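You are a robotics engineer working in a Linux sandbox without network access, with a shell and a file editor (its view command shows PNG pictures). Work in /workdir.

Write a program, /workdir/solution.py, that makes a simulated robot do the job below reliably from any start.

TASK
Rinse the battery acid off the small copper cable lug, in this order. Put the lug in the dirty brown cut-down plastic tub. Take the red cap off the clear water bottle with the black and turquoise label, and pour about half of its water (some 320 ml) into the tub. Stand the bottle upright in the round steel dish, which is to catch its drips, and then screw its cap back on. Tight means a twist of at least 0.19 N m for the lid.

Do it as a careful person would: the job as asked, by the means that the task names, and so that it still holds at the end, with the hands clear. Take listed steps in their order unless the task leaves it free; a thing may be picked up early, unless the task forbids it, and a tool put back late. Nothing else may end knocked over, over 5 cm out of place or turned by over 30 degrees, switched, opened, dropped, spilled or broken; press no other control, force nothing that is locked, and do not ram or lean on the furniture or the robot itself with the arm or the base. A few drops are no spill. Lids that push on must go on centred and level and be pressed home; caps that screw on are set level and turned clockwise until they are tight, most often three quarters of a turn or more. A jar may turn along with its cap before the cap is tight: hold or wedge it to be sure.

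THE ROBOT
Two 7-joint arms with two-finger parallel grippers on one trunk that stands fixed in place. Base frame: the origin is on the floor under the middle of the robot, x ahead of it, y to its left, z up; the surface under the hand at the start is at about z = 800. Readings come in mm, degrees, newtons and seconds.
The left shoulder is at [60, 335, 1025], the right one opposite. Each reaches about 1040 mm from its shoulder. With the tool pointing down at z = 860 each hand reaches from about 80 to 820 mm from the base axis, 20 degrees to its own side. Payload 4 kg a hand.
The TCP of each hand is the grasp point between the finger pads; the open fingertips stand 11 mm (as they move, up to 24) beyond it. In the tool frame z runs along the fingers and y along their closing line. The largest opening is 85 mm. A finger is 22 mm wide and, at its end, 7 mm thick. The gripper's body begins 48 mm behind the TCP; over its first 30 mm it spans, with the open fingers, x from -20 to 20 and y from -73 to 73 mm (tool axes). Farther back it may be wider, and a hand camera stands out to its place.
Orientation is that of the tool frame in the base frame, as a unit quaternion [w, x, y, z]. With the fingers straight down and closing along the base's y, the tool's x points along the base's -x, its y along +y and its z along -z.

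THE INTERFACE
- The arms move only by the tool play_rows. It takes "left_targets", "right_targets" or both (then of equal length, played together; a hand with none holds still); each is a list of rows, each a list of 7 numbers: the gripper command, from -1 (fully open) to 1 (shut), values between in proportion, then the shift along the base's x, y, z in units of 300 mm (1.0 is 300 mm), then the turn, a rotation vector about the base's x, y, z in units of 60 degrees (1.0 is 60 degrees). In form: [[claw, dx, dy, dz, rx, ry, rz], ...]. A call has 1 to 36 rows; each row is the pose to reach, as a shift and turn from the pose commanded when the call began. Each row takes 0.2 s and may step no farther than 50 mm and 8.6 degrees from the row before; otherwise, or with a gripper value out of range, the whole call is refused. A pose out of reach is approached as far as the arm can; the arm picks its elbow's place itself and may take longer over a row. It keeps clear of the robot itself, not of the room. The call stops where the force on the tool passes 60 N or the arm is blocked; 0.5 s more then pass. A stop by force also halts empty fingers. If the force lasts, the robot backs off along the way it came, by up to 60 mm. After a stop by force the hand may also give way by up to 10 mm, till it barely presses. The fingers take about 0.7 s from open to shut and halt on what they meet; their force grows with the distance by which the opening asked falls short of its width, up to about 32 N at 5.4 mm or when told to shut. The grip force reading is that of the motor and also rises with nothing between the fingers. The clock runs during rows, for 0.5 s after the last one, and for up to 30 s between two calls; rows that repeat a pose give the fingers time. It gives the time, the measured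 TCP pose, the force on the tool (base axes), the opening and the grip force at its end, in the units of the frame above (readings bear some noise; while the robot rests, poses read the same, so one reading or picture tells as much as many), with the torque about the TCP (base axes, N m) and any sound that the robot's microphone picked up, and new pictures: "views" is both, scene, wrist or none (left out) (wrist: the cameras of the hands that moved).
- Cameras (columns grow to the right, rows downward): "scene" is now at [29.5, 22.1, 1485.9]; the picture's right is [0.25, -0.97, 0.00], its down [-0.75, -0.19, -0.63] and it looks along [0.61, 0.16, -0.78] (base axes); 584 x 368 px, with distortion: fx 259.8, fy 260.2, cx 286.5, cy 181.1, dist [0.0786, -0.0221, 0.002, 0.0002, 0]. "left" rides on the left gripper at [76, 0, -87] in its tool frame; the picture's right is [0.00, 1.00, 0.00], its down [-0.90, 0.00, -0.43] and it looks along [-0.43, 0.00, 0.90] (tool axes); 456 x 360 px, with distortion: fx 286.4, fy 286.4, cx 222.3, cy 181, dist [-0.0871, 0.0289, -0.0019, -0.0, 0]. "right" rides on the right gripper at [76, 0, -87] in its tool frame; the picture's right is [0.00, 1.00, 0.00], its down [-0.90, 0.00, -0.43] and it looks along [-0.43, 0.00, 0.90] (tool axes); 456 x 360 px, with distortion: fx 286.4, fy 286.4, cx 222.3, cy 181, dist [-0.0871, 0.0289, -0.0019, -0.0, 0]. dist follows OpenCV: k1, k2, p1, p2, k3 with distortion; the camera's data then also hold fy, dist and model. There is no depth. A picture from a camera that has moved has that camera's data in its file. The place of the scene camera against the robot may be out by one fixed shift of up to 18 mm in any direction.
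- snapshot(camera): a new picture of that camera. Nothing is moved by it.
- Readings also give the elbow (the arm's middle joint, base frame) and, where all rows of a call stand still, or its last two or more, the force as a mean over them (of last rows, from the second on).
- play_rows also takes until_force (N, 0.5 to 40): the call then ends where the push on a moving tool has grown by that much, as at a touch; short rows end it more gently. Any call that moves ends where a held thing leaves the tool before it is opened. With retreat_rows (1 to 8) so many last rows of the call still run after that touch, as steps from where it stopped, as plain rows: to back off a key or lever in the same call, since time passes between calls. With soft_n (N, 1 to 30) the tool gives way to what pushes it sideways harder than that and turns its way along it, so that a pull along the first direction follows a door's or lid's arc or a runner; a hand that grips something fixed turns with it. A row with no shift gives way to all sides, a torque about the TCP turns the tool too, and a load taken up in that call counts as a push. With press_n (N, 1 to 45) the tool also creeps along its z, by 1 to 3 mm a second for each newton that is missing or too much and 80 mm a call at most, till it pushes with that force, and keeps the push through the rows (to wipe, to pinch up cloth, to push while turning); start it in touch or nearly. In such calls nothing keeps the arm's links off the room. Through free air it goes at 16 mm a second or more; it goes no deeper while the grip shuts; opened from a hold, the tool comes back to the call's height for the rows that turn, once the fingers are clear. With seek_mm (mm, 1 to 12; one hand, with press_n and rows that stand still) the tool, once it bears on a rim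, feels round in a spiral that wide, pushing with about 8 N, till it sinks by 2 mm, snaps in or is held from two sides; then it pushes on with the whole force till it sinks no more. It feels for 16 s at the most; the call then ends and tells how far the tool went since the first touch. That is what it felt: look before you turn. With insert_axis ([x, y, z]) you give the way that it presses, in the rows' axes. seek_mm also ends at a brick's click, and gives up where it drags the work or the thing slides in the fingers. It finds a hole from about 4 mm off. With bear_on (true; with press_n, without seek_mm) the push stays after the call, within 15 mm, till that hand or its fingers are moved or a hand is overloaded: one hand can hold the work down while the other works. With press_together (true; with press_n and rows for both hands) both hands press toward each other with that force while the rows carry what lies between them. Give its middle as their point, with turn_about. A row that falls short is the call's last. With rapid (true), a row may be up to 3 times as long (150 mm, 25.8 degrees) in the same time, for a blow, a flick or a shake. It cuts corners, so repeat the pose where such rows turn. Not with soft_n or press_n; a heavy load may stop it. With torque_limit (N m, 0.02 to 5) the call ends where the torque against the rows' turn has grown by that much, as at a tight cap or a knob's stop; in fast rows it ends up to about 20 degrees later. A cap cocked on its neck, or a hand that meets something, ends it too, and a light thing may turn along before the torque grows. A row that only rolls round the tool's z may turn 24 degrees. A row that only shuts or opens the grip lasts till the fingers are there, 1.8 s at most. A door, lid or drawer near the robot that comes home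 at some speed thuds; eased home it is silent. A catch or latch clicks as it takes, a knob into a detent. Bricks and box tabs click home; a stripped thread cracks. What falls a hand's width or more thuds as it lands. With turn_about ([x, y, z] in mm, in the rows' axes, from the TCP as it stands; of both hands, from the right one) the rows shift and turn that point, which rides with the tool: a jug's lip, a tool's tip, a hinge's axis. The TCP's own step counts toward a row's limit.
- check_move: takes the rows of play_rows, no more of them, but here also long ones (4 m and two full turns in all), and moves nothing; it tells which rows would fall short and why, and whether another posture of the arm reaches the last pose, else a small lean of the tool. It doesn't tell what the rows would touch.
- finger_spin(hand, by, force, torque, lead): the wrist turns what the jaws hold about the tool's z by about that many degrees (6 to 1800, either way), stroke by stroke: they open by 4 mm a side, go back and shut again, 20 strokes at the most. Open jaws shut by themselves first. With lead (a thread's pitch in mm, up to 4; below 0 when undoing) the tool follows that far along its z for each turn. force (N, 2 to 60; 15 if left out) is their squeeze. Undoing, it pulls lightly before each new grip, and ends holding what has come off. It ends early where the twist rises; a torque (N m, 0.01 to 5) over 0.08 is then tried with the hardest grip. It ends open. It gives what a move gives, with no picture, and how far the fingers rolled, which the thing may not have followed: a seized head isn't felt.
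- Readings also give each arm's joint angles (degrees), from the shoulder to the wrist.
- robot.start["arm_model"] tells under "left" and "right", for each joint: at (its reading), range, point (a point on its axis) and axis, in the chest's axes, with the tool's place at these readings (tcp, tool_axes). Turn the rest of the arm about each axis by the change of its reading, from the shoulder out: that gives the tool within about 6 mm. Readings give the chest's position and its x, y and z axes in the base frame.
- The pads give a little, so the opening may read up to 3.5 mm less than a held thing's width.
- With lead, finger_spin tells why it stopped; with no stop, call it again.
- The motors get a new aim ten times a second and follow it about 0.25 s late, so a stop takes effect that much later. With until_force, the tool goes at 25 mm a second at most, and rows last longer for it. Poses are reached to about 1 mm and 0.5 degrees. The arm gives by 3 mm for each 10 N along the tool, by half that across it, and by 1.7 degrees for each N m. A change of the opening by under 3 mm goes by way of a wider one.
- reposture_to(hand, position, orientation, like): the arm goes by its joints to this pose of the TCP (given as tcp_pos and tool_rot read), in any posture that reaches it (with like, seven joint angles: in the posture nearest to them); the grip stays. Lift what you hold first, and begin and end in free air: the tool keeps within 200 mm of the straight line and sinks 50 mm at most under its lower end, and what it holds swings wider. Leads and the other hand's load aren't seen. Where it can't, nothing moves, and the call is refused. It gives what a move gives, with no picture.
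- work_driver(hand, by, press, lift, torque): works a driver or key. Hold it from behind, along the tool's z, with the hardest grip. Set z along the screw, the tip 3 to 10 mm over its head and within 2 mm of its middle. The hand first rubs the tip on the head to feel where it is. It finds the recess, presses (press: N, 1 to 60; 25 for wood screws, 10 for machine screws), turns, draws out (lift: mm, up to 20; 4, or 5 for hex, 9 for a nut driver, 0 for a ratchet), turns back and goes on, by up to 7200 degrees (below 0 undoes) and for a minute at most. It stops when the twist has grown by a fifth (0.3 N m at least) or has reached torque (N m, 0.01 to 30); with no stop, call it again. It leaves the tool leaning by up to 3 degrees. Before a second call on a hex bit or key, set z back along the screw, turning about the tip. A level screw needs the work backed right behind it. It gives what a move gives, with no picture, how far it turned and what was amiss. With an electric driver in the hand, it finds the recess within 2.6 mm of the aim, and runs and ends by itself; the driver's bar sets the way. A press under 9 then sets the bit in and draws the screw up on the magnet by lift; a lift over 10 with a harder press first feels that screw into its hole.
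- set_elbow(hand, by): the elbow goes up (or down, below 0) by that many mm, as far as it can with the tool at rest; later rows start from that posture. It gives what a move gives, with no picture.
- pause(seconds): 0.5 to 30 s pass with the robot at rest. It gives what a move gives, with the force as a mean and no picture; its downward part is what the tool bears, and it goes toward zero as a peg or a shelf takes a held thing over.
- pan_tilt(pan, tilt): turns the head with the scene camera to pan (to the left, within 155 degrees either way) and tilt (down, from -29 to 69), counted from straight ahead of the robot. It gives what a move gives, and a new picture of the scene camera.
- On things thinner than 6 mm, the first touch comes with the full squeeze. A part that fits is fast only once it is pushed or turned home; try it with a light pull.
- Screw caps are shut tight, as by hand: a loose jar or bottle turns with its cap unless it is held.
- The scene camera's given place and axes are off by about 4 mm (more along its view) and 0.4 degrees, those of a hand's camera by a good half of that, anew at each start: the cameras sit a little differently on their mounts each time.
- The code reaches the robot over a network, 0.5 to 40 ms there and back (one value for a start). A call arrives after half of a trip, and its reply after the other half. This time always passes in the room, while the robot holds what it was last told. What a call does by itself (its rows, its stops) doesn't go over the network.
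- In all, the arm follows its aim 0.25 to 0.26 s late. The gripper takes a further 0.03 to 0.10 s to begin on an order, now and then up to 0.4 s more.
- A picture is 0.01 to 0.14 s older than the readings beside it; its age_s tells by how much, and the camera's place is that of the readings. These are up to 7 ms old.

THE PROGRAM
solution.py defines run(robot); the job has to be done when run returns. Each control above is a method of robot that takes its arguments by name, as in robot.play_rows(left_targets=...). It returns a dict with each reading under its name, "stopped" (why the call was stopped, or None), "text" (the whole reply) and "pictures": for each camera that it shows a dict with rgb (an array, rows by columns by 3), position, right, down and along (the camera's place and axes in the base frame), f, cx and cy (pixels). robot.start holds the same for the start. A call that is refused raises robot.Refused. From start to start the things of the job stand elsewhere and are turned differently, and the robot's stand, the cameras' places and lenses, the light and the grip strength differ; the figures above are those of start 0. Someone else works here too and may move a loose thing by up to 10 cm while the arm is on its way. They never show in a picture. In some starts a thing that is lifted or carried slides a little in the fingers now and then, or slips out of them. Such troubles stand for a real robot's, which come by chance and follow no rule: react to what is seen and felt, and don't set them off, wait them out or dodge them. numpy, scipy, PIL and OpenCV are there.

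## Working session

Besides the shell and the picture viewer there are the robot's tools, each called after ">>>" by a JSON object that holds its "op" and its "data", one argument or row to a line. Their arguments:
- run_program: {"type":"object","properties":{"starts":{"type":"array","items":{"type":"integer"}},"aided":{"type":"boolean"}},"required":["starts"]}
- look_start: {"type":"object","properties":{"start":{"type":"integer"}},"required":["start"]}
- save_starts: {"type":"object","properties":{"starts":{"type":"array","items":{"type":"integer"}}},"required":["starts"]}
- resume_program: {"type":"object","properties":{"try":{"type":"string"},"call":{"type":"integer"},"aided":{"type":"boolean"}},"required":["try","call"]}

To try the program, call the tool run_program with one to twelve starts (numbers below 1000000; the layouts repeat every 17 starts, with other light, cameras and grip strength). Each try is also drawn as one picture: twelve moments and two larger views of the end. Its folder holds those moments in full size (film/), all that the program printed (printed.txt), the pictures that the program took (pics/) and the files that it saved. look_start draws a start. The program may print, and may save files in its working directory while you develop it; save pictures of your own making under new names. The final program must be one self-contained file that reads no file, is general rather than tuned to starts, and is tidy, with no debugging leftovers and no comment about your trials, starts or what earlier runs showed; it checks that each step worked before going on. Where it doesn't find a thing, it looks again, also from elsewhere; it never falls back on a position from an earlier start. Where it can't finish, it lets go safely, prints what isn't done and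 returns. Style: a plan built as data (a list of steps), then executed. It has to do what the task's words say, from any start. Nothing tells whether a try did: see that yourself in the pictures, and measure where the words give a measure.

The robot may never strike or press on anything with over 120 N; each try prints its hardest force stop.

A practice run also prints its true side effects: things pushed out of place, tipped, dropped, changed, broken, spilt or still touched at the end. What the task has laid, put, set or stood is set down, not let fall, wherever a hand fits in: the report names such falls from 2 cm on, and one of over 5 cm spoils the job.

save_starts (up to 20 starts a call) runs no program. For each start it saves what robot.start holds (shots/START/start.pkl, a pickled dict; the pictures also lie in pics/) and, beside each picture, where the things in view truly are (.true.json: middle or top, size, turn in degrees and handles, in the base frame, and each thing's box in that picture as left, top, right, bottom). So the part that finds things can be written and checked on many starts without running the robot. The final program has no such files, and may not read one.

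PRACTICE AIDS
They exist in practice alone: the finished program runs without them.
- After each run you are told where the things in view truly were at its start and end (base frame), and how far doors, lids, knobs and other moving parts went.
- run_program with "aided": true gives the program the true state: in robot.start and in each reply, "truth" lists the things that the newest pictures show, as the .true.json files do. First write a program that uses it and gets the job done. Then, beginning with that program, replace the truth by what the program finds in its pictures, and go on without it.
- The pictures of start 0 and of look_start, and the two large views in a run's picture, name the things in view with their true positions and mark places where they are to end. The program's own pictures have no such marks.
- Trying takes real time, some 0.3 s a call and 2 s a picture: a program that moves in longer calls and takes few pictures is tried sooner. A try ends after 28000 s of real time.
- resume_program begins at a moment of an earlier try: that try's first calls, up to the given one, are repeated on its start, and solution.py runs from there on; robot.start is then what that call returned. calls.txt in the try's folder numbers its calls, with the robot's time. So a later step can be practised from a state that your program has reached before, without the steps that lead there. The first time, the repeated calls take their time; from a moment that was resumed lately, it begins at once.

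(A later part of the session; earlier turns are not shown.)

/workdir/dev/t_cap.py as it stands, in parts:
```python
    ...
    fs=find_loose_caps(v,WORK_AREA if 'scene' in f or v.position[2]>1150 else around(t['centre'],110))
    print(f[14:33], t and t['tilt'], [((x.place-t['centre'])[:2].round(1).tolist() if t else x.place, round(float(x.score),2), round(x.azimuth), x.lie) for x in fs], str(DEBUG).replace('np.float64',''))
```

```bash
cd /workdir && f(){ sed -E 's/ F\[[^]]*\] T\[[^]]*\]//; s/np.float64//g; s/; (tub|dish|lug)[^;]*//g; s/ +/ /g' | cut -c1-175; }; echo 7; awk '/===== pick up the cap/,0' runs/014_start7/log.txt | f | sed -n '8,22p'; echo ...;  grep -m1 -B12 "fell short" runs/014_start7/log.txt | f; echo 10; awk '/===== set the cap aside/,0' runs/014_start10/log.txt | f | sed -n '2,9p';  grep -m1 -B9 "fell short" runs/014_start10/log.txt | f
```

```text
7
 spot cap (array([538.4, 520.8, 814. ]), 0.79, -100, 'upright', [((0.99), (1.03)), 0.12]) ERR [-1.6 0.8] shift [ 0.8 -0.6 0.4]
 223.4 play_r l 2 p[537.9 520.4 885.3] w50.1/0 e[ 175 528 1377] q[-58 34 -32 109 -17 24 68]
 224.5 play_r l 3 p[537.5 521. 850.8] w50.1/0 e[ 189 550 1359] q[-58 38 -32 111 -17 18 69]
 225.4 play_r l 2 p[538.4 521.2 852.6] w50.1/0 e[ 190 550 1357] q[-58 38 -32 111 -17 18 69]
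 227.4 play_r l 7 {'until_force': 3} p[537.7 521. 824.4] w50.1/0 e[ 199 568 1341] q[-58 42 -32 112 -16 14 70]
 228.5 play_r l 1 p[537.7 521.7 825.6] w34.2/44 e[ 200 568 1344] q[-58 41 -32 112 -16 14 70]
 229.8 play_r l 4 p[537.5 522.4 886.1] w34.2/44 e[ 172 531 1378] q[-59 34 -32 109 -17 24 67]
[230s/586] pick_up_cap True
===== set the cap on the neck
 231.9 play_r l 8 p[ 537.7 521.1 1117.8] w34.2/44 e[ 118 430 1429] q[-59 16 -30 84 -16 63 55]
 234.7 play_r l 16 p[ 570.5 211.4 1116.6] w0.1/35 e[ 134 366 1439] q[-21 12 -36 90 1 51 12]
 > heard: thud
 > stopped in row 12 (left hand): the held thing left the tool; the commanded pose is now the measured one
## Tried to set the cap on the neck, but the cap slipped out of the fingers.
===== pick up the cap
...
 349.2 play_r l 12 p[539. 435.9 889.1] w50.1/0 e[ 189 724 1093] q[106 -82 73 116 84 73 -17]
 349.2 snap 40 left tub [ 465. -331. 837.] y51.0 t0; bottle [622. 42. 936.] y169.0 t1; lid [540. 436. 811.] y-154.0 t0
 spot cap (array([538.1, 436.9, 814. ]), 0.8, -121, 'upright', [((1.0), (1.04)), 0.08]) ERR [-1.9 0.9] shift [ 0.8 -0.6 0.4]
 350.2 play_r r 1 p[ 446.9 -291.2 1098.6] w85.3/0 e[ 171 -721 1134] q[ -73 76 -102 96 8 68 72]
 351.1 play_r r 2 p[ 446.9 -291.2 1098.5] w85.3/0 e[ 171 -721 1134] q[ -73 76 -102 96 8 68 72]
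 352.0 play_r r 2 p[ 446.9 -291.2 1098.5] w85.3/0 e[ 171 -721 1134] q[ -73 76 -102 96 8 68 72]
 353.9 play_r l 7 p[ 539.8 436.5 1098.1] w50.1/0 e[ 184 682 1221] q[108 -63 58 93 62 87 -8]
 355.1 play_r l 1 p[ 539.9 436.4 1098.1] w84.8/0 e[ 184 682 1221] q[108 -63 58 93 62 87 -8]
 358.2 play_r l 13 p[ 537.1 82.3 1210.2] w84.8/0 e[ 289 428 1364] q[155 -37 76 75 56 86 -36]
 358.2 snap 41 left tub [ 465. -331. 837.] y51.0 t0; bottle [622. 42. 936.] y169.0 t1
 spot bottle (array([ 618.9, 42.6, 1057. ]), 0.6, 0, 'upright', '') ERR [-3.1 0.6] shift [ 0.8 -0.6 0.4]
 360.2 play_r l 10 p[ 585.6 56.8 1158.7] w84.8/0 e[ 330 341 1348] q[175 -41 93 70 70 93 -68]
## Tried to pick up the cap, but the left hand did not get there: it fell short.
10
 116.5 play_r l 13 p[ 509.9 400.4 1099.6] w34.3/28 e[ 94 371 1442] q[-42 7 -18 97 -26 61 65]
 118.6 play_r l 8 p[509.9 399.4 870.2] w33.8/0 e[ 197 478 1392] q[-45 29 -27 121 -39 19 91]
## Tried to set the cap aside, but the cap slipped out of the fingers.
 119.8 play_r l 8 p[510.6 400.2 907.6] w0.1/22 e[ 176 446 1415] q[-44 23 -23 119 -36 26 86]
 > stopped in row 4 (left hand): the held thing left the tool; the commanded pose is now the measured one
## Tried to set the cap aside, but the left hand did not get there: stopped in row 4 (left hand): the held thing left the tool; the commanded pose is now the measured one.
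 121.7 play_r l 7 p[ 510.1 400.5 1097.8] w0.1/21 e[ 97 367 1441] q[-41 7 -17 97 -26 60 65]
[122s/133] set_cap_aside True
 302.4 play_r r 1 p[ 450.6 -279.9 1100.1] w85.2/0 e[ 172 -714 1150] q[-72 74 -99 96 6 67 74]
 303.3 play_r r 2 p[ 450.6 -279.9 1100.1] w85.2/0 e[ 172 -714 1150] q[-72 74 -99 96 6 67 74]
 304.2 play_r r 2 p[ 450.6 -279.9 1100.1] w85.2/0 e[ 172 -714 1150] q[-72 74 -99 96 6 67 74]
 306.1 play_r l 7 p[ 509.3 398.4 1100.1] w50.3/0 e[ 202 684 1206] q[111 -65 51 99 63 91 -14]
 307.3 play_r l 1 p[ 509.3 398.3 1100.3] w85.3/0 e[ 202 684 1206] q[111 -65 51 99 63 91 -14]
 309.6 play_r l 9 p[ 630. 197.7 1211.3] w85.3/0 e[ 316 457 1335] q[151 -43 77 65 67 92 -34]
 309.6 snap 37 left lug [530. 60. 809.] y40.0 t0; bottle [723. 178. 936.] y5.0 t0
 spot bottle (array([ 722.6, 177.4, 1057. ]), 0.63, 0, 'upright', '') ERR [-0.4 -0.6] shift [-2. -1.3 -1.2]
 312.0 play_r l 10 p[ 702.8 182.2 1142.9] w85.3/0 e[ 387 344 1289] q[175 -52 91 50 89 103 -68]
## Tried to pick up the cap, but the left hand did not get there: it fell short.
```

```bash
cd /workdir && ls && cat mk.sh && wc -l src/*
```

```text
dev
mk.sh
pics
runs
shots
solution.py
src
start0
view
#!/bin/bash
# ./mk.sh dev  -> solution.py with the logging shim;  ./mk.sh -> clean solution.py
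cd /workdir; cat src/*.py > solution.py; [ "$1" = dev ] && cat dev/shim.py >> solution.py; [ -n "$2" ] && cat $2 >> solution.py
python3 -m py_compile solution.py && python3 -c "
import importlib.util,os,tempfile; os.chdir(tempfile.mkdtemp()); s=importlib.util.spec_from_file_location('s','/workdir/solution.py'); m=importlib.util.module_from_spec(s); s.loader.exec_module(m); print('ok')"; rm -rf __pycache__
   56 src/00_head.py
   55 src/10_geom.py
  313 src/20_vision.py
  262 src/30_hand.py
  563 src/40_steps.py
   55 src/50_plan.py
 1304 total
```

```bash
cd /workdir && cat src/00_head.py src/10_geom.py
```

```text
"""Rinse a copper cable lug: put it in the tub, uncap the water bottle, pour half of the water
over it, stand the bottle in the steel dish and screw the cap back on.

The right hand moves the lug and holds the bottle from the side. The left hand works the cap and
lends its camera. It grips the cap at a slant and turns it in strokes about the bottle's axis,
since a hand that points straight down does not reach a bottle that stands far back.

Lengths are in mm, angles in degrees, places in the base frame.
"""
from collections import namedtuple

import cv2
import numpy as np
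from scipy import ndimage, signal
from scipy.spatial.transform import Rotation

UP = np.array([0.0, 0.0, 1.0])
SHOULDER = {"left": np.array([60.0, 335.0, 1025.0]), "right": np.array([60.0, -335.0, 1025.0])}

# The bench, the part of it that the arms can work on (x from, x to, y from, y to), and the things.
BENCH = 800.0
WORK_AREA = (230.0, 860.0, -680.0, 760.0)
LUG_LENGTH, LUG_WIDTH = 38.0, 16.0
TUB_RADIUS, TUB_RIM, TUB_FLOOR = 55.0, BENCH + 72.0, BENCH + 7.0
DISH_RADIUS, DISH_RIM, DISH_FLOOR = 75.0, BENCH + 41.0, BENCH + 14.0
BOTTLE_RADIUS, BOTTLE_HEIGHT, NECK_RADIUS = 37.0, 243.0, 13.2
RING_RADIUS, RING_HEIGHT = 14.5, 221.0  # the red ring under the cap
CAP_RADIUS, CAP_HEIGHT = 16.3, 22.0
CAP_TOP = BOTTLE_HEIGHT + 3.0  # over the bottle's foot, screwed home

# The hands. The hull is made of boxes in the tool frame: x from, x to, half of y, z from, z to.
FULL_OPENING, FINGERTIP = 85.0, 24.0
WRIST, WRIST_RANGE = 310.0, (330.0, 705.0)
HAND_HULL = np.array([(x, y, z) for x0, x1, half, z0, z1 in ((-11, 11, 25, -25, 22), (-20, 20, 58, -80, -25),
                                                             (45, 100, 30, -115, -65), (-50, 115, 60, -160, -115),
                                                             (-50, 50, 50, -310, -160))
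                      for x in np.linspace(x0, x1, 5) for y in np.linspace(-half, half, 5)
                      for z in np.linspace(z0, z1, 4)])
POSTURES = {"from above": [0, 20, 0, 80, 0, 60, 0], "from the side": [30, 55, -35, 100, 10, -40, 30]}
OVERHEAD = BENCH + 300.0
LOOKOUT = {"left": BENCH + 410.0, "right": OVERHEAD}

# The grips: how far the fingers lean from straight down, and where the TCP is.
BOTTLE_SLANT, BOTTLE_GRIP = 72.0, 105.0  # over the bottle's foot
CAP_SLANT, CAP_GRIP = 30.0, 4.0  # over the cap's top
LUG_GAPE, CAP_GAPE = 32.0, 50.0
BOTTLE_SQUEEZE = 28.0  # N; a full grip can crack the open bottle
MOST_SLIDE = 20.0  # of the bottle in the fingers; beyond it, the bottle is stood and gripped anew
CARRY = TUB_RIM + BOTTLE_GRIP + 40.0  # the TCP's height, with the bottle's foot over tub and dish
TIP_AZIMUTH, TIP_SLANT = 70.0, -30.0  # of the grip that gives a fallen cap a quarter turn

# The pour, in grams and degrees of the bottle's tilt, and the thread.
DOSE, DOSE_MARGIN, AFTERFLOW = 320.0, 35.0, 22.0
FIRST_TILT, LAST_TILT = 85.0, 100.0
THREAD_LEAD, THREAD_RISE = 0.014, 4.0  # mm a degree; mm from tight to loose
TIGHT = 0.4  # N m


# ------------------------------------------------------------------------------------ geometry

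def turn(axis, degrees):
    """The rotation matrix of a turn about a unit axis."""
    return Rotation.from_rotvec(np.asarray(axis, float) * degrees, degrees=True).as_matrix()


def turn_between(start, end):
    """The rotation vector, in degrees, that takes one orientation to another."""
    return Rotation.from_matrix(end @ start.T).as_rotvec(degrees=True)


def heading(azimuth):
    return np.array([np.cos(np.radians(azimuth)), np.sin(np.radians(azimuth)), 0.0])


def bearing(start, end):
    return float(np.degrees(np.arctan2(end[1] - start[1], end[0] - start[0])))


def askew(azimuth, other):
    """The least turn, within 90 degrees, that lays a line of one azimuth along another."""
    return (other - azimuth + 90) % 180 - 90


def apart(a, b):
    """The distance of two places as seen from above."""
    return float(np.hypot(a[0] - b[0], a[1] - b[1]))


def at_height(place, z):
    return np.array([place[0], place[1], z], float)


def around(place, reach):
    return (place[0] - reach, place[0] + reach, place[1] - reach, place[1] + reach)


def widened(area, margin):
    return (area[0] - margin, area[1] + margin, area[2] - margin, area[3] + margin)


def middle_of(area, z):
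    return np.array([np.mean(area[:2]), np.mean(area[2:]), z])


def inside(area, place):
    return area[0] <= place[0] <= area[1] and area[2] <= place[1] <= area[3]


def tool_frame(azimuth, slant):
    """Fingers that lean from straight down toward the azimuth; they close level, camera on top."""
    return turn(UP, azimuth) @ turn([0, 1, 0], -slant) @ np.diag([1.0, -1.0, -1.0])
```

```bash
cd /workdir && cat src/20_vision.py
```

```text
# -------------------------------------------------------------------------------------- vision

UPRIGHT, ON_ITS_SIDE, UPSIDE_DOWN = "upright", "on its side", "upside down"
Find = namedtuple("Find", "place score azimuth lie", defaults=(0.0, UPRIGHT))


class View:
    """A picture with its camera. Colours are logarithms, so that a cast is a mere offset."""

    def __init__(self, picture):
        self.position = np.array(picture["position"], float)
        self.axes = np.array([picture["right"], picture["down"], picture["along"]], float)
        self.focal = np.array([picture["f"], picture.get("fy", picture["f"])], float)
        self.centre = np.array([picture["cx"], picture["cy"]], float)
        self.lens = np.array(picture.get("dist", np.zeros(5)), float)
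        red, green, blue = np.moveaxis(np.log(np.asarray(picture["rgb"], np.float32) + 10), -1, 0)
        self.colours = np.dstack([(red + green + blue) / 3, red - green, green - blue])

    def project(self, points):
        """The pixels of points, and whether they lie in the picture."""
        x, y, depth = np.moveaxis((points - self.position) @ self.axes.T, -1, 0)
        x, y = x / np.maximum(depth, 1), y / np.maximum(depth, 1)
        k1, k2, p1, p2, k3 = self.lens
        square = x * x + y * y
        radial = 1 + square * (k1 + square * (k2 + square * k3))
        u = self.centre[0] + self.focal[0] * (x * radial + 2 * p1 * x * y + p2 * (square + 2 * x * x))
        v = self.centre[1] + self.focal[1] * (y * radial + 2 * p2 * x * y + p1 * (square + 2 * y * y))
        rows, columns = self.colours.shape[:2]
        shown = (depth > 1) & (square < 3) & (u >= 0) & (u <= columns - 1) & (v >= 0) & (v <= rows - 1)
        return u, v, shown

    def sample(self, points):
        """The colours (light, red, yellow) at a grid of points, and where there are any."""
        u, v, shown = self.project(points)
        u, v = (np.clip(c, -9, 9999).astype(np.float32) for c in (u, v))
        return cv2.remap(self.colours, u, v, cv2.INTER_CUBIC, borderMode=cv2.BORDER_REPLICATE), shown

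    def grain(self, place):
        """The size of a pixel at a place."""
        return float(np.linalg.norm(place - self.position) / self.focal[0])

    def slide(self, place, z):
        """The point at height z that lies on the line of sight through a place."""
        ray = place - self.position
        return self.position + ray * (z - self.position[2]) / ray[2]


class Plan:
    """What a view shows of a level area, redrawn as a map with x along its rows."""

    def __init__(self, view, area, z, step):
        self.step, self.corner = step, np.array([area[0], area[2], z], float)
        x, y = np.arange(area[0], area[1], step), np.arange(area[2], area[3], step)
        self.points = np.stack(np.broadcast_arrays(x[:, None], y[None, :], z), -1)
        colours, self.shown = view.sample(self.points)
        self.light, self.red, self.yellow = np.moveaxis(colours, -1, 0)

    def place(self, cell):
        return self.corner + np.array([cell[0], cell[1], 0.0]) * self.step

    def distance(self, place):
        return np.hypot(self.points[..., 0] - place[0], self.points[..., 1] - place[1])

    def ring_map(self, radius, blur):
        """For each cell, how much of a circle round it runs along edges (1 is all of it)."""
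        field, power = 0, 0
        for layer in (self.light, self.red, self.yellow):
            slope = sum(unit * ndimage.gaussian_filter(layer, blur / self.step, order=order)
                        for unit, order in ((1, (1, 0)), (1j, (0, 1)))) * blur / self.step
            field, power = field + slope ** 2, power + np.abs(slope) ** 2
        field = self.shown * field / (power + 0.03 ** 2)
        reach = int((radius + 4 * blur) / self.step)
        ticks = np.arange(-reach, reach + 1) * self.step
        offset = ticks[:, None] + 1j * ticks[None, :]
        band = np.exp(-0.5 * ((np.abs(offset) - radius) / (1.2 * blur)) ** 2)
        kernel = band * np.exp(-2j * np.angle(offset)) / band.sum()
        return signal.fftconvolve(field, kernel, mode="same").real

    def peaks(self, score, spacing, least, most=12):
        """The places and heights of a score map's tops, best first, to a fraction of a cell."""
        tops = (score == ndimage.maximum_filter(score, int(spacing / self.step) | 1)) & (score > least)
        found = []
        for i, j in np.argwhere(tops[1:-1, 1:-1]) + 1:
            cell = [k + 0.5 * (a - c) / min(a - 2 * b + c, -1e-9)
                    for k, (a, b, c) in ((i, score[i - 1:i + 2, j]), (j, score[i, j - 1:j + 2]))]
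            found.append(Find(self.place(cell), float(score[i, j])))
        return best_first(found)[:most]


def best_first(finds):
    return sorted(finds, key=lambda find: -find.score)


def find_rims(view, area, radius, z):
    """Round rims in an area, each with the colours within and without it."""
    grain = view.grain(middle_of(area, z))
    plan = Plan(view, widened(area, radius + 45), z, float(np.clip(0.7 * grain, 1.0, 2.0)))
    layers = np.dstack([plan.light, plan.red, plan.yellow])
    for rim in plan.peaks(plan.ring_map(radius, max(1.3, 0.7 * grain)), radius / 2, 0.2):
        distance = plan.distance(rim.place)
        within = plan.shown & (distance < radius - 5)
        without = plan.shown & (distance > radius + 8) & (distance < radius + 45)
        if inside(area, rim.place) and within.sum() > 100 and without.sum() > 100:
            yield rim, layers[within], layers[without]


def find_tubs(view, area):
    """A rim with darker, browner colours within than without."""
    found = []
    for rim, within, without in find_rims(view, area, TUB_RADIUS, TUB_RIM):
        light, red, yellow = np.percentile(within - np.median(without, 0), [50, 50, 80], axis=0).diagonal()
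        brown = 0.5 * min(-light, 0.4) + 2 * min(yellow, 0.15) - 2 * max(red - 0.12, 0)
        found.append(Find(rim.place, rim.score + brown))
    return best_first(find for find in found if find.score > 0.78)


def find_dishes(view, area):
    """A rim with an even light grey within."""
    found = []
    for rim, within, without in find_rims(view, area, DISH_RADIUS, DISH_RIM):
        light, red, yellow = np.moveaxis(within - np.median(without, 0), -1, 0)
        grey = np.mean((light > -0.1) & (red < 0.02) & (red > -0.25) & (np.abs(yellow - 0.03) < 0.12))
        found.append(Find(rim.place, rim.score + 0.2 * grey + 0.5 * min(np.median(light), 0.2)))
    return best_first(find for find in found if find.score > 0.65)


def find_lugs(view, area, z=BENCH + 4.0):
    """Copper-coloured spots of a lug's size that lie by themselves; the azimuth points to the barrel."""
    grain = view.grain(middle_of(area, z))
    plan = Plan(view, widened(area, 60), z, float(np.clip(0.6 * grain, 0.6, 1.5)))
    copper = ndimage.gaussian_filter(plan.red + 0.6 * plan.yellow, 1.0 / plan.step)
    coarse = cv2.resize(copper, None, fx=plan.step / 5, fy=plan.step / 5, interpolation=cv2.INTER_AREA)
    copper -= cv2.resize(ndimage.median_filter(coarse, 13), copper.shape[::-1])
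    copper *= plan.shown
    rough = ndimage.gaussian_gradient_magnitude(plan.light, 2 / plan.step) / plan.step > 0.025
    found = []
    for spot in plan.peaks(ndimage.gaussian_filter(copper, 6 / plan.step), 30, 0.05, 60):
        if not inside(area, spot.place):
            continue
        i, j = ((spot.place - plan.corner)[:2] / plan.step).astype(int)
        reach = int(45 / plan.step)
        window = np.s_[i - reach:i + reach + 1, j - reach:j + reach + 1]
        points, patch = plan.points[window], copper[window]
        distance = np.linalg.norm(points - spot.place, axis=-1)
        strength = np.percentile(patch[distance < 12], 90)
        blobs, _ = ndimage.label(ndimage.binary_dilation(patch > 0.45 * strength, iterations=2))
        blob = np.isin(blobs, blobs[distance < 7]) & (patch > 0.45 * strength)
        if blob.sum() < 12 or not plan.shown[window][distance < 30].all():
            continue
        cloud = points[blob]
        directions = np.linalg.eigh(np.cov(cloud[:, :2].T))[1]
        spread = cloud[:, :2] @ directions
        low, high = np.percentile(spread, [1, 99], axis=0)
        width, length = high - low
        across, along = (spread - (low + high) / 2).T
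        barrel = directions[:, 1] * (1 if np.mean(along * across ** 2) < 0 else -1)
        misfit = ((length - LUG_LENGTH) / 9) ** 2 + ((width - LUG_WIDTH) / (4 + grain)) ** 2
        ground = ~blob & (distance > 24) & (distance < 44)
        clutter = np.mean(np.abs(patch[ground]) > 0.15) + np.mean(rough[window][ground])
        redness = np.median(plan.red[window][blob]) - np.median(plan.red[window][~blob])
        yellowness = np.median(plan.yellow[window][blob]) - np.median(plan.yellow[window][~blob])
        hue = np.degrees(np.arctan2(yellowness, redness))
        score = min(strength, 0.42) / 0.42 - 0.2 * misfit - clutter - ((hue - 36) / 20) ** 2
        found.append(Find(at_height(directions @ (low + high) / 2, z), score, bearing((0, 0), barrel)))
    return best_first(find for find in found if find.score > 0.1)


def shows_copper(view, place, reach):
    """Whether a lug's worth of something redder and lighter than its ground lies near a place."""
    plan = Plan(view, around(place, reach), place[2], 0.8)
    near = plan.shown & (plan.distance(place) < reach)
    copper = ndimage.gaussian_filter(plan.red + 0.3 * plan.light, 1.0)
    area = np.sum(near & (copper > np.median(copper[near]) + 0.15)) * plan.step ** 2
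    return area > 150


def find_caps(view, area, top):
    """Bright red patches with the outline of an upright cap whose top is at the given height."""
    z = top - CAP_HEIGHT / 2

    def redness(plan):
        return plan.shown * np.clip((plan.red + np.minimum(plan.yellow, 0) - 0.55) / 0.45, 0, 1)

    rough = Plan(view, widened(area, 20), z, 2.0)
    found = []
    for spot in rough.peaks(ndimage.gaussian_filter(redness(rough), 5), 24, 0.3, 20):
        plan = Plan(view, around(spot.place, 70), z, max(0.4, 0.4 * view.grain(spot.place)))
        circle = [spot.place + CAP_RADIUS * heading(a) for a in range(0, 360, 10)]
        outline = np.array([view.slide(p + rise * UP, z) - spot.place
                            for p in circle for rise in (-CAP_HEIGHT / 2 + 1, CAP_HEIGHT / 2 - 1)])
        reach = int((np.abs(outline).max() + 8) / plan.step)
        corners = np.round((outline[:, 1::-1] / plan.step + reach) * 16).astype(np.int32)
        body = cv2.fillConvexPoly(np.zeros((2 * reach + 1,) * 2, np.uint8), cv2.convexHull(corners), 1, shift=4)
        depth = (ndimage.distance_transform_edt(body) - ndimage.distance_transform_edt(1 - body)) * plan.step
        within, without = np.exp(-np.abs(depth) / 6) * (depth > 0), np.exp(depth / 3) * (depth < 0)
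        kernel = within / within.sum() - without / without.sum()
        found += plan.peaks(signal.correlate(redness(plan), kernel, "same", "fft"), 24, 0.2, 1)
    return best_first(Find(at_height(find.place, top), find.score)
                      for find in found if find.score > 0.4 and inside(area, find.place))


def find_bottles(view, area):
    """Caps at a standing bottle's height with the label's turquoise band under them."""
    found = []
    for cap in find_caps(view, area, BENCH + CAP_TOP):
        facing = bearing(cap.place, view.position)
        band = np.array([[at_height(cap.place + BOTTLE_RADIUS * heading(facing + a), BENCH + rise)
                          for a in range(-70, 71, 5)] for rise in range(95, 150, 2)])
        colours, shown = view.sample(band)
        turquoise = np.mean(shown & (colours[..., 1] < -0.25))
        if turquoise > 0.02:
            found.append(Find(cap.place, cap.score + min(turquoise, 0.2)))
    return best_first(found)


def find_cap_tops(view, area, top):
    """Caps seen from close above, placed by the round edge of their tops."""
    found = []
    for cap in find_caps(view, area, top):
        plan = Plan(view, around(cap.place, 30), top, 0.3)
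        edge = np.max([plan.ring_map(CAP_RADIUS + more, 0.5) for more in (-1, -0.5, 0, 0.5)], axis=0)
        found += plan.peaks(edge * (plan.distance(cap.place) < 8), 10, 0.45, 1)
    return best_first(found)


def is_hollow(view, place):
    """Whether a cap on the bench shows a dark wall within its bright rim."""
    middle = at_height(view.slide(place, BENCH + CAP_HEIGHT / 2), BENCH + CAP_HEIGHT)
    rings = np.array([[middle + radius * heading(a) for a in range(0, 360, 10)] for radius in np.arange(16.5, 8, -0.5)])
    light, red, yellow = np.moveaxis(view.sample(rings)[0], -1, 0)
    glow = light + (2 * red + yellow) / 3
    dip = np.percentile(np.max(np.maximum.accumulate(glow) - glow, axis=0), 70)
    DEBUG.append(round(float(dip), 2))
    return dip > 0.55


def find_loose_caps(view, area):
    """Red spots of a cap's size on the bench, and how they lie; the azimuth is a lying one's axis."""
    z = BENCH + 14
    plan = Plan(view, widened(area, 50), z, min(0.6 * view.grain(middle_of(area, z)), 1.5))
    if not plan.shown.any():
        return []
    red = ndimage.gaussian_filter(plan.red + np.minimum(plan.yellow, 0), 1.0)
    red = plan.shown * (red - np.median(red[plan.shown]))
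    blobs, _ = ndimage.label(ndimage.binary_fill_holes(red > 0.27))
    sizes = np.bincount(blobs.ravel()) * plan.step ** 2
    found = []
    for number in np.flatnonzero((sizes > 600) & (sizes < 4000)):
        cloud = plan.points[blobs == number]
        place = cloud.mean(0)
        slope = apart(place, view.position) / (view.position[2] - z)
        expected = np.pi * CAP_RADIUS ** 2 + 2 * CAP_RADIUS * CAP_HEIGHT * slope + 60 + 130 * view.grain(place)
        spreads, directions = np.linalg.eigh(np.cov(cloud[:, :2].T))
        oblong = np.sqrt(spreads[1] / spreads[0])
        score = (min(np.percentile(red[blobs == number], 80), 0.8)
                 - abs(np.log(sizes[number] / expected)) - max(oblong - 1.5 - 0.3 * slope, 0))
        if score > 0.35 and inside(area, place):
            DEBUG.append((round(sizes[number] / expected, 2), round(oblong, 2)))
            lie = ON_ITS_SIDE if oblong > 1.24 else UPSIDE_DOWN if is_hollow(view, place) else UPRIGHT
            found.append(Find(place, score, bearing((0, 0), directions[:, 0]), lie))
    return best_first(found)


def find_necks(view, area, foot):
    """Open bottles from above, by the thin red ring that stays on the neck."""
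    plan = Plan(view, widened(area, 25), foot + RING_HEIGHT + 1, 0.5)
    lines = plan.shown * np.clip(ndimage.white_tophat(ndimage.gaussian_filter(plan.red, 1.0), 15) / 0.25, 0, 1)
    ticks = np.arange(-25, 25.1, plan.step)
    off = np.hypot(ticks[:, None], ticks[None, :]) - RING_RADIUS
    band, flanks = np.exp(-0.5 * (off / 1.2) ** 2), np.exp(-0.5 * ((np.abs(off) - 6) / 1.5) ** 2)
    score = signal.fftconvolve(lines, band / band.sum() - flanks / flanks.sum(), mode="same")
    return [Find(at_height(find.place, foot + BOTTLE_HEIGHT), find.score)
            for find in plan.peaks(score, 20, 0.33) if inside(area, find.place)]


def bottle_marks(view, pose):
    """How far the neck's red ring and the top of the label's turquoise band are over the holding TCP."""
    upright = pose.frame @ tool_frame(0, BOTTLE_SLANT).T
    rises = np.arange(-5.0, 125.0, 0.5)

    def redness(radius):
        side = np.array([[radius * heading(180 + a) + rise * UP for a in range(-20, 21, 2)] for rise in rises])
        colours, shown = view.sample(pose.position + side @ upright.T)
        return np.where(shown.all(1), np.median(colours[..., 1], axis=1), np.nan)

    ring = rises[redness(RING_RADIUS + 1) > 0.7]
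    label = redness(BOTTLE_RADIUS)
    step = np.nan_to_num(np.convolve(label, np.repeat([1 / 8, 0, -1 / 5], [8, 2, 5]), mode="same")) * (rises < 60)
    DEBUG.append(round(float(step.max()), 2))
    return (ring.mean() if len(ring) > 3 else None), (rises[step.argmax()] if step.max() > 0.15 else None)


def clutter(view, place, reach=60):
    """The share of the ground near a place that does not show as bare bench."""
    plan = Plan(view, around(place, 3 * reach), BENCH, 2.0)
    if not plan.shown.any():
        return 1.0
    tinted = sum(np.abs(ndimage.gaussian_filter(layer, 1) - np.median(layer[plan.shown]))
                 for layer in (plan.red, plan.yellow)) > 0.2
    edged = ndimage.gaussian_gradient_magnitude(plan.light, 1) > 0.12
    return float(np.mean((tinted | edged | ~plan.shown)[plan.distance(place) < reach]))


# How a thing is found, the room that the hands leave it, and the openings at which it is held.
Thing = namedtuple("Thing", "name finder radius top widths")
LUG = Thing("lug", find_lugs, LUG_LENGTH / 2, BENCH + 10, (5, 20))
TUB = Thing("tub", find_tubs, TUB_RADIUS, TUB_RIM, None)
DISH = Thing("dish", find_dishes, DISH_RADIUS, DISH_RIM, None)
BOTTLE = Thing("bottle", find_bottles, BOTTLE_RADIUS + 12, DISH_FLOOR + CAP_TOP, (60, 78))
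CAP = Thing("cap", find_loose_caps, CAP_RADIUS, BENCH + CAP_HEIGHT, (31, 39))
DEBUG = []
```

```bash
cd /workdir && cat src/30_hand.py
```

```text
# --------------------------------------------------------------------------------------- hands

Pose = namedtuple("Pose", "position frame")


class Trouble(Exception):
    """Something did not go as planned; another try may mend it."""


def between(start, end, share):
    twist = Rotation.from_rotvec(turn_between(start.frame, end.frame) * share, degrees=True)
    return Pose(start.position + (end.position - start.position) * share, twist.as_matrix() @ start.frame)


def shifted(pose, shift):
    return Pose(pose.position + shift, pose.frame)


def raised(pose, z):
    return Pose(at_height(pose.position, z), pose.frame)


def drawn_back(pose, length):
    return shifted(pose, -length * pose.frame[:, 2])


class Hand:
    """An arm with its gripper and camera; `aim` is the pose that it was last told to take."""

    def __init__(self, cell, side):
        self.cell, self.side, self.shoulder = cell, side, SHOULDER[side]
        self.aim, self.claw = self.pose, -1.0
        self.load = None
        self.posture = None
        self.camera_shift = np.zeros(3)

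    def read(self, name):
        return np.array(self.cell.readings[f"{self.side}_{name}"], float)

    @property
    def pose(self):
        w, x, y, z = self.read("tool_rot")
        return Pose(self.read("tcp_pos"), Rotation.from_quat([x, y, z, w]).as_matrix())

    def reaches(self, pose):
        return WRIST_RANGE[0] <= np.linalg.norm(drawn_back(pose, WRIST).position - self.shoulder) <= WRIST_RANGE[1]

    def look(self):
        view = View(self.cell.call("snapshot", camera=self.side)["pictures"][self.side])
        view.position += self.pose.frame @ self.camera_shift
        return view

    def weigh(self, seconds):
        """The grams that the hand bears."""
        self.cell.call("pause", seconds=seconds)
        self.check_load()
        return float(-self.read("mean force")[2] / 0.00981)

    def check_load(self):
        if self.load and (self.read("opening") < 0.6 * self.load.widths[0] or self.read("grasp_force") < 3):
            lost, self.load = self.load, None
            self.cell.places[lost] = self.pose.position
            raise Trouble(f"the {lost.name} slipped out of the fingers")

    def play(self, poses, **guards):
        """Goes through poses, and tells whether one of the guards of play_rows ended that early."""
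        for first in range(0, len(poses), 36):
            part = poses[first:first + 36]
            rows = np.array([[self.claw, *(pose.position - self.aim.position) / 300,
                              *turn_between(self.aim.frame, pose.frame) / 60] for pose in part])
            stopped = self.cell.call("play_rows", **{f"{self.side}_targets": rows.tolist()}, **guards)["stopped"]
            missed = np.linalg.norm(self.pose.position - part[-1].position)
            self.aim = self.pose if stopped or missed > 5 else part[-1]
            self.check_load()
            if stopped and guards:
                return True
            if stopped or (missed > 15 and not guards):
                raise Trouble(f"the {self.side} hand did not get there: {stopped or 'it fell short'}")
        return False

    def path(self, goal, mm, degrees, eased=False):
        """The rows of a straight way, with steps no longer than those given."""
        steps = max(np.linalg.norm(goal.position - self.aim.position) / mm,
                    np.linalg.norm(turn_between(self.aim.frame, goal.frame)) / degrees, 1)
        shares = np.linspace(0, 1, int(np.ceil(steps * (1.5 if eased else 1))) + 1)[1:]
        return [between(self.aim, goal, s * s * (3 - 2 * s) if eased else s) for s in shares]

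    def move(self, goal, pace=1.0):
        self.play(self.path(goal, 45 * pace, 8 * pace, eased=True))

    def trim(self, goal, pace=1.0):
        """Moves, and then takes out most of what the reading is still off by."""
        self.move(goal, pace)
        error = goal.position - self.pose.position
        if np.linalg.norm(error) > 1:
            self.move(shifted(self.aim, 0.6 * error))

    def feel(self, goal, newtons=4):
        """Moves slowly, and tells whether a touch ended the move."""
        return self.play(self.path(goal, 4, 2), until_force=newtons)

    def reposture(self, posture, goal):
        x, y, z, w = Rotation.from_matrix(goal.frame).as_quat().tolist()
        stopped = self.cell.call("reposture_to", hand=self.side, position=goal.position.tolist(),
                                 orientation=[w, x, y, z], like=POSTURES[posture])["stopped"]
        self.aim, self.posture = self.pose, None if stopped else posture
        if stopped:
            raise Trouble(f"the {self.side} arm did not change its posture: {stopped}")

    def open(self, width):
        self.load, self.claw = None, 1 - 2 * width / FULL_OPENING
        self.play([self.aim])

    def grasp(self, thing, width=0.0):
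        """Shuts the fingers toward a width, and checks by opening and force what they hold."""
        before = float(self.read("opening"))
        self.open(width)
        after = float(self.read("opening"))
        if not thing.widths[0] <= after <= thing.widths[1] or self.read("grasp_force") < 3:
            self.open(before)
            raise Trouble(f"the fingers shut to {after:.0f} mm without holding the {thing.name}")
        self.load = thing
        self.cell.taken.add(thing)

    def squeeze(self, thing, newtons):
        """Grasps with about the given force, which grows as the asked width falls short of the thing's."""
        width = thing.widths[1] - 10.5
        self.open(thing.widths[1])
        for _ in range(3):
            self.grasp(thing, width)
            lacking = newtons - float(self.read("grasp_force"))
            if lacking < 4:
                break
            width -= max(3.2, lacking / 3.3)


class Cell:
    """The robot, and what is known of the things and of the job so far."""

    def __init__(self, robot):
        self.robot, self.readings = robot, dict(robot.start)
        self.left, self.right = Hand(self, "left"), Hand(self, "right")
        self.places, self.taken = {}, set()  # where things were last seen or left; those ever grasped
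        self.bare_places, self.cap_place = [], None  # where the cap may lie; where it was laid
        self.home = None  # the grip at which the bottle was lifted
        self.band, self.slide = None, 0.0  # the label's height in a fresh grip; how far it has sunk
        self.full_weight, self.tilt = None, FIRST_TILT
        self.capped, self.turned = True, 0.0

    @property
    def ground(self):
        """The height of what the bottle stands on."""
        bottle, dish = self.places.get(BOTTLE), self.places.get(DISH)
        return DISH_FLOOR if bottle is not None and dish is not None and apart(bottle, dish) < 45 else BENCH

    def call(self, control, **arguments):
        try:
            reply = getattr(self.robot, control)(**arguments)
        except self.robot.Refused as refusal:
            raise Trouble(f"{control} was refused: {refusal}") from refusal
        self.readings.update(reply)
        return reply

    def clearance(self, pose, spared=()):
        """How far a hand at this pose keeps from the things that stand on the bench."""
        hull = pose.position + HAND_HULL @ pose.frame.T
        return min((np.maximum(np.linalg.norm((hull - place)[:, :2], axis=1) - thing.radius, hull[:, 2] - thing.top).min()
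                    for thing, place in self.places.items() if thing in (TUB, DISH, BOTTLE) and thing not in spared),
                   default=np.inf)


# ---------------------------------------------------------------------------- looking for things

def rest_pose(hand):
    side = np.sign(hand.shoulder[1])
    return Pose(np.array([400.0, 500.0 * side, LOOKOUT[hand.side]]), tool_frame(25 * side, CAP_SLANT))


def rise(hand):
    """Goes straight up to where the hand passes over everything on the bench."""
    if hand.aim.position[2] < OVERHEAD - 3:
        hand.move(raised(hand.aim, OVERHEAD))


def travel(cell, hand, goal):
    """Goes straight to a pose where that way is clear, else over the top of everything."""
    if min(cell.clearance(pose) for pose in hand.path(goal, 15, 10)) < 8:
        rise(hand)
        hand.move(raised(goal, max(goal.position[2], OVERHEAD)))
    hand.move(goal)


def lookout(hand, place, aside):
    """A pose from which the hand's camera looks down at a place, `aside` to the left of it."""
    azimuth = bearing(hand.shoulder, place)
    spot = at_height(place, LOOKOUT[hand.side]) - 95 * heading(azimuth) + aside * heading(azimuth + 90)
    azimuth = bearing(hand.shoulder, spot)
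    pose = Pose(spot, tool_frame(azimuth, CAP_SLANT))
    while not hand.reaches(pose) and apart(pose.position, hand.shoulder) > 300:
        pose = shifted(pose, -10 * heading(azimuth))
    return pose


def guesses(cell, hand, thing):
    """Where to look: where the thing was, where the head sees its like, then all over the bench."""
    if thing in cell.places:
        yield cell.places[thing]
    hand.move(rest_pose(hand))
    for pan in (25, -20):
        view = View(cell.call("pan_tilt", pan=pan, tilt=52)["pictures"]["scene"])
        yield from (find.place for find in thing.finder(view, WORK_AREA)[:2])
    side = np.sign(hand.shoulder[1])
    for y in (220, 0, 440, -220, 660, -440):
        yield from (np.array([x, y * side, BENCH]) for x in (680, 430))


def spot(cell, hand, thing, guess, reach, finder=None):
    """Looks for a thing near a guess, from where the hand is, and notes its place."""
    finds = (finder or thing.finder)(hand.look(), around(guess, reach))
    if not finds:
        return None
    find = max(finds, key=lambda find: find.score - apart(find.place, guess) / 1000)
    cell.places[thing] = find.place
    return find


def rim_is_at(hand, thing, place, leeway):
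    """Whether the rim of the tub or the dish shows at a place, though it be half hidden."""
    rims = find_rims(hand.look(), around(place, leeway), thing.radius, thing.top)
    return any(rim.score > 0.28 for rim, _, _ in rims)


def locate(cell, hand, thing, aside=0.0, finder=None):
    """Finds a thing with a hand's camera, wherever it is."""
    rise(hand)
    for guess in guesses(cell, hand, thing):
        hand.move(lookout(hand, guess, aside))
        find = spot(cell, hand, thing, guess, 150, finder)
        if find:
            return find
    raise Trouble(f"the {thing.name} is nowhere to be seen")


def close_in(cell, hand, thing, find, hover):
    """Brings the hand to the pose `hover(find)` close over a thing, till that is seen to stay put."""
    for _ in range(4):
        travel(cell, hand, hover(find))
        guess, find = find.place, spot(cell, hand, thing, find.place, 110)
        if find and apart(find.place, guess) < 10:
            return find
        find = find or locate(cell, hand, thing)
    raise Trouble(f"the {thing.name} does not stay where it is seen")


def first_fit(cell, hand, poses, spared=()):
    """The first of some poses that the hand reaches without brushing anything."""
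    for pose in poses:
        if hand.reaches(pose) and cell.clearance(pose, spared) > 6:
            return pose
    raise Trouble(f"the {hand.side} hand has no room or reach to work there")
```

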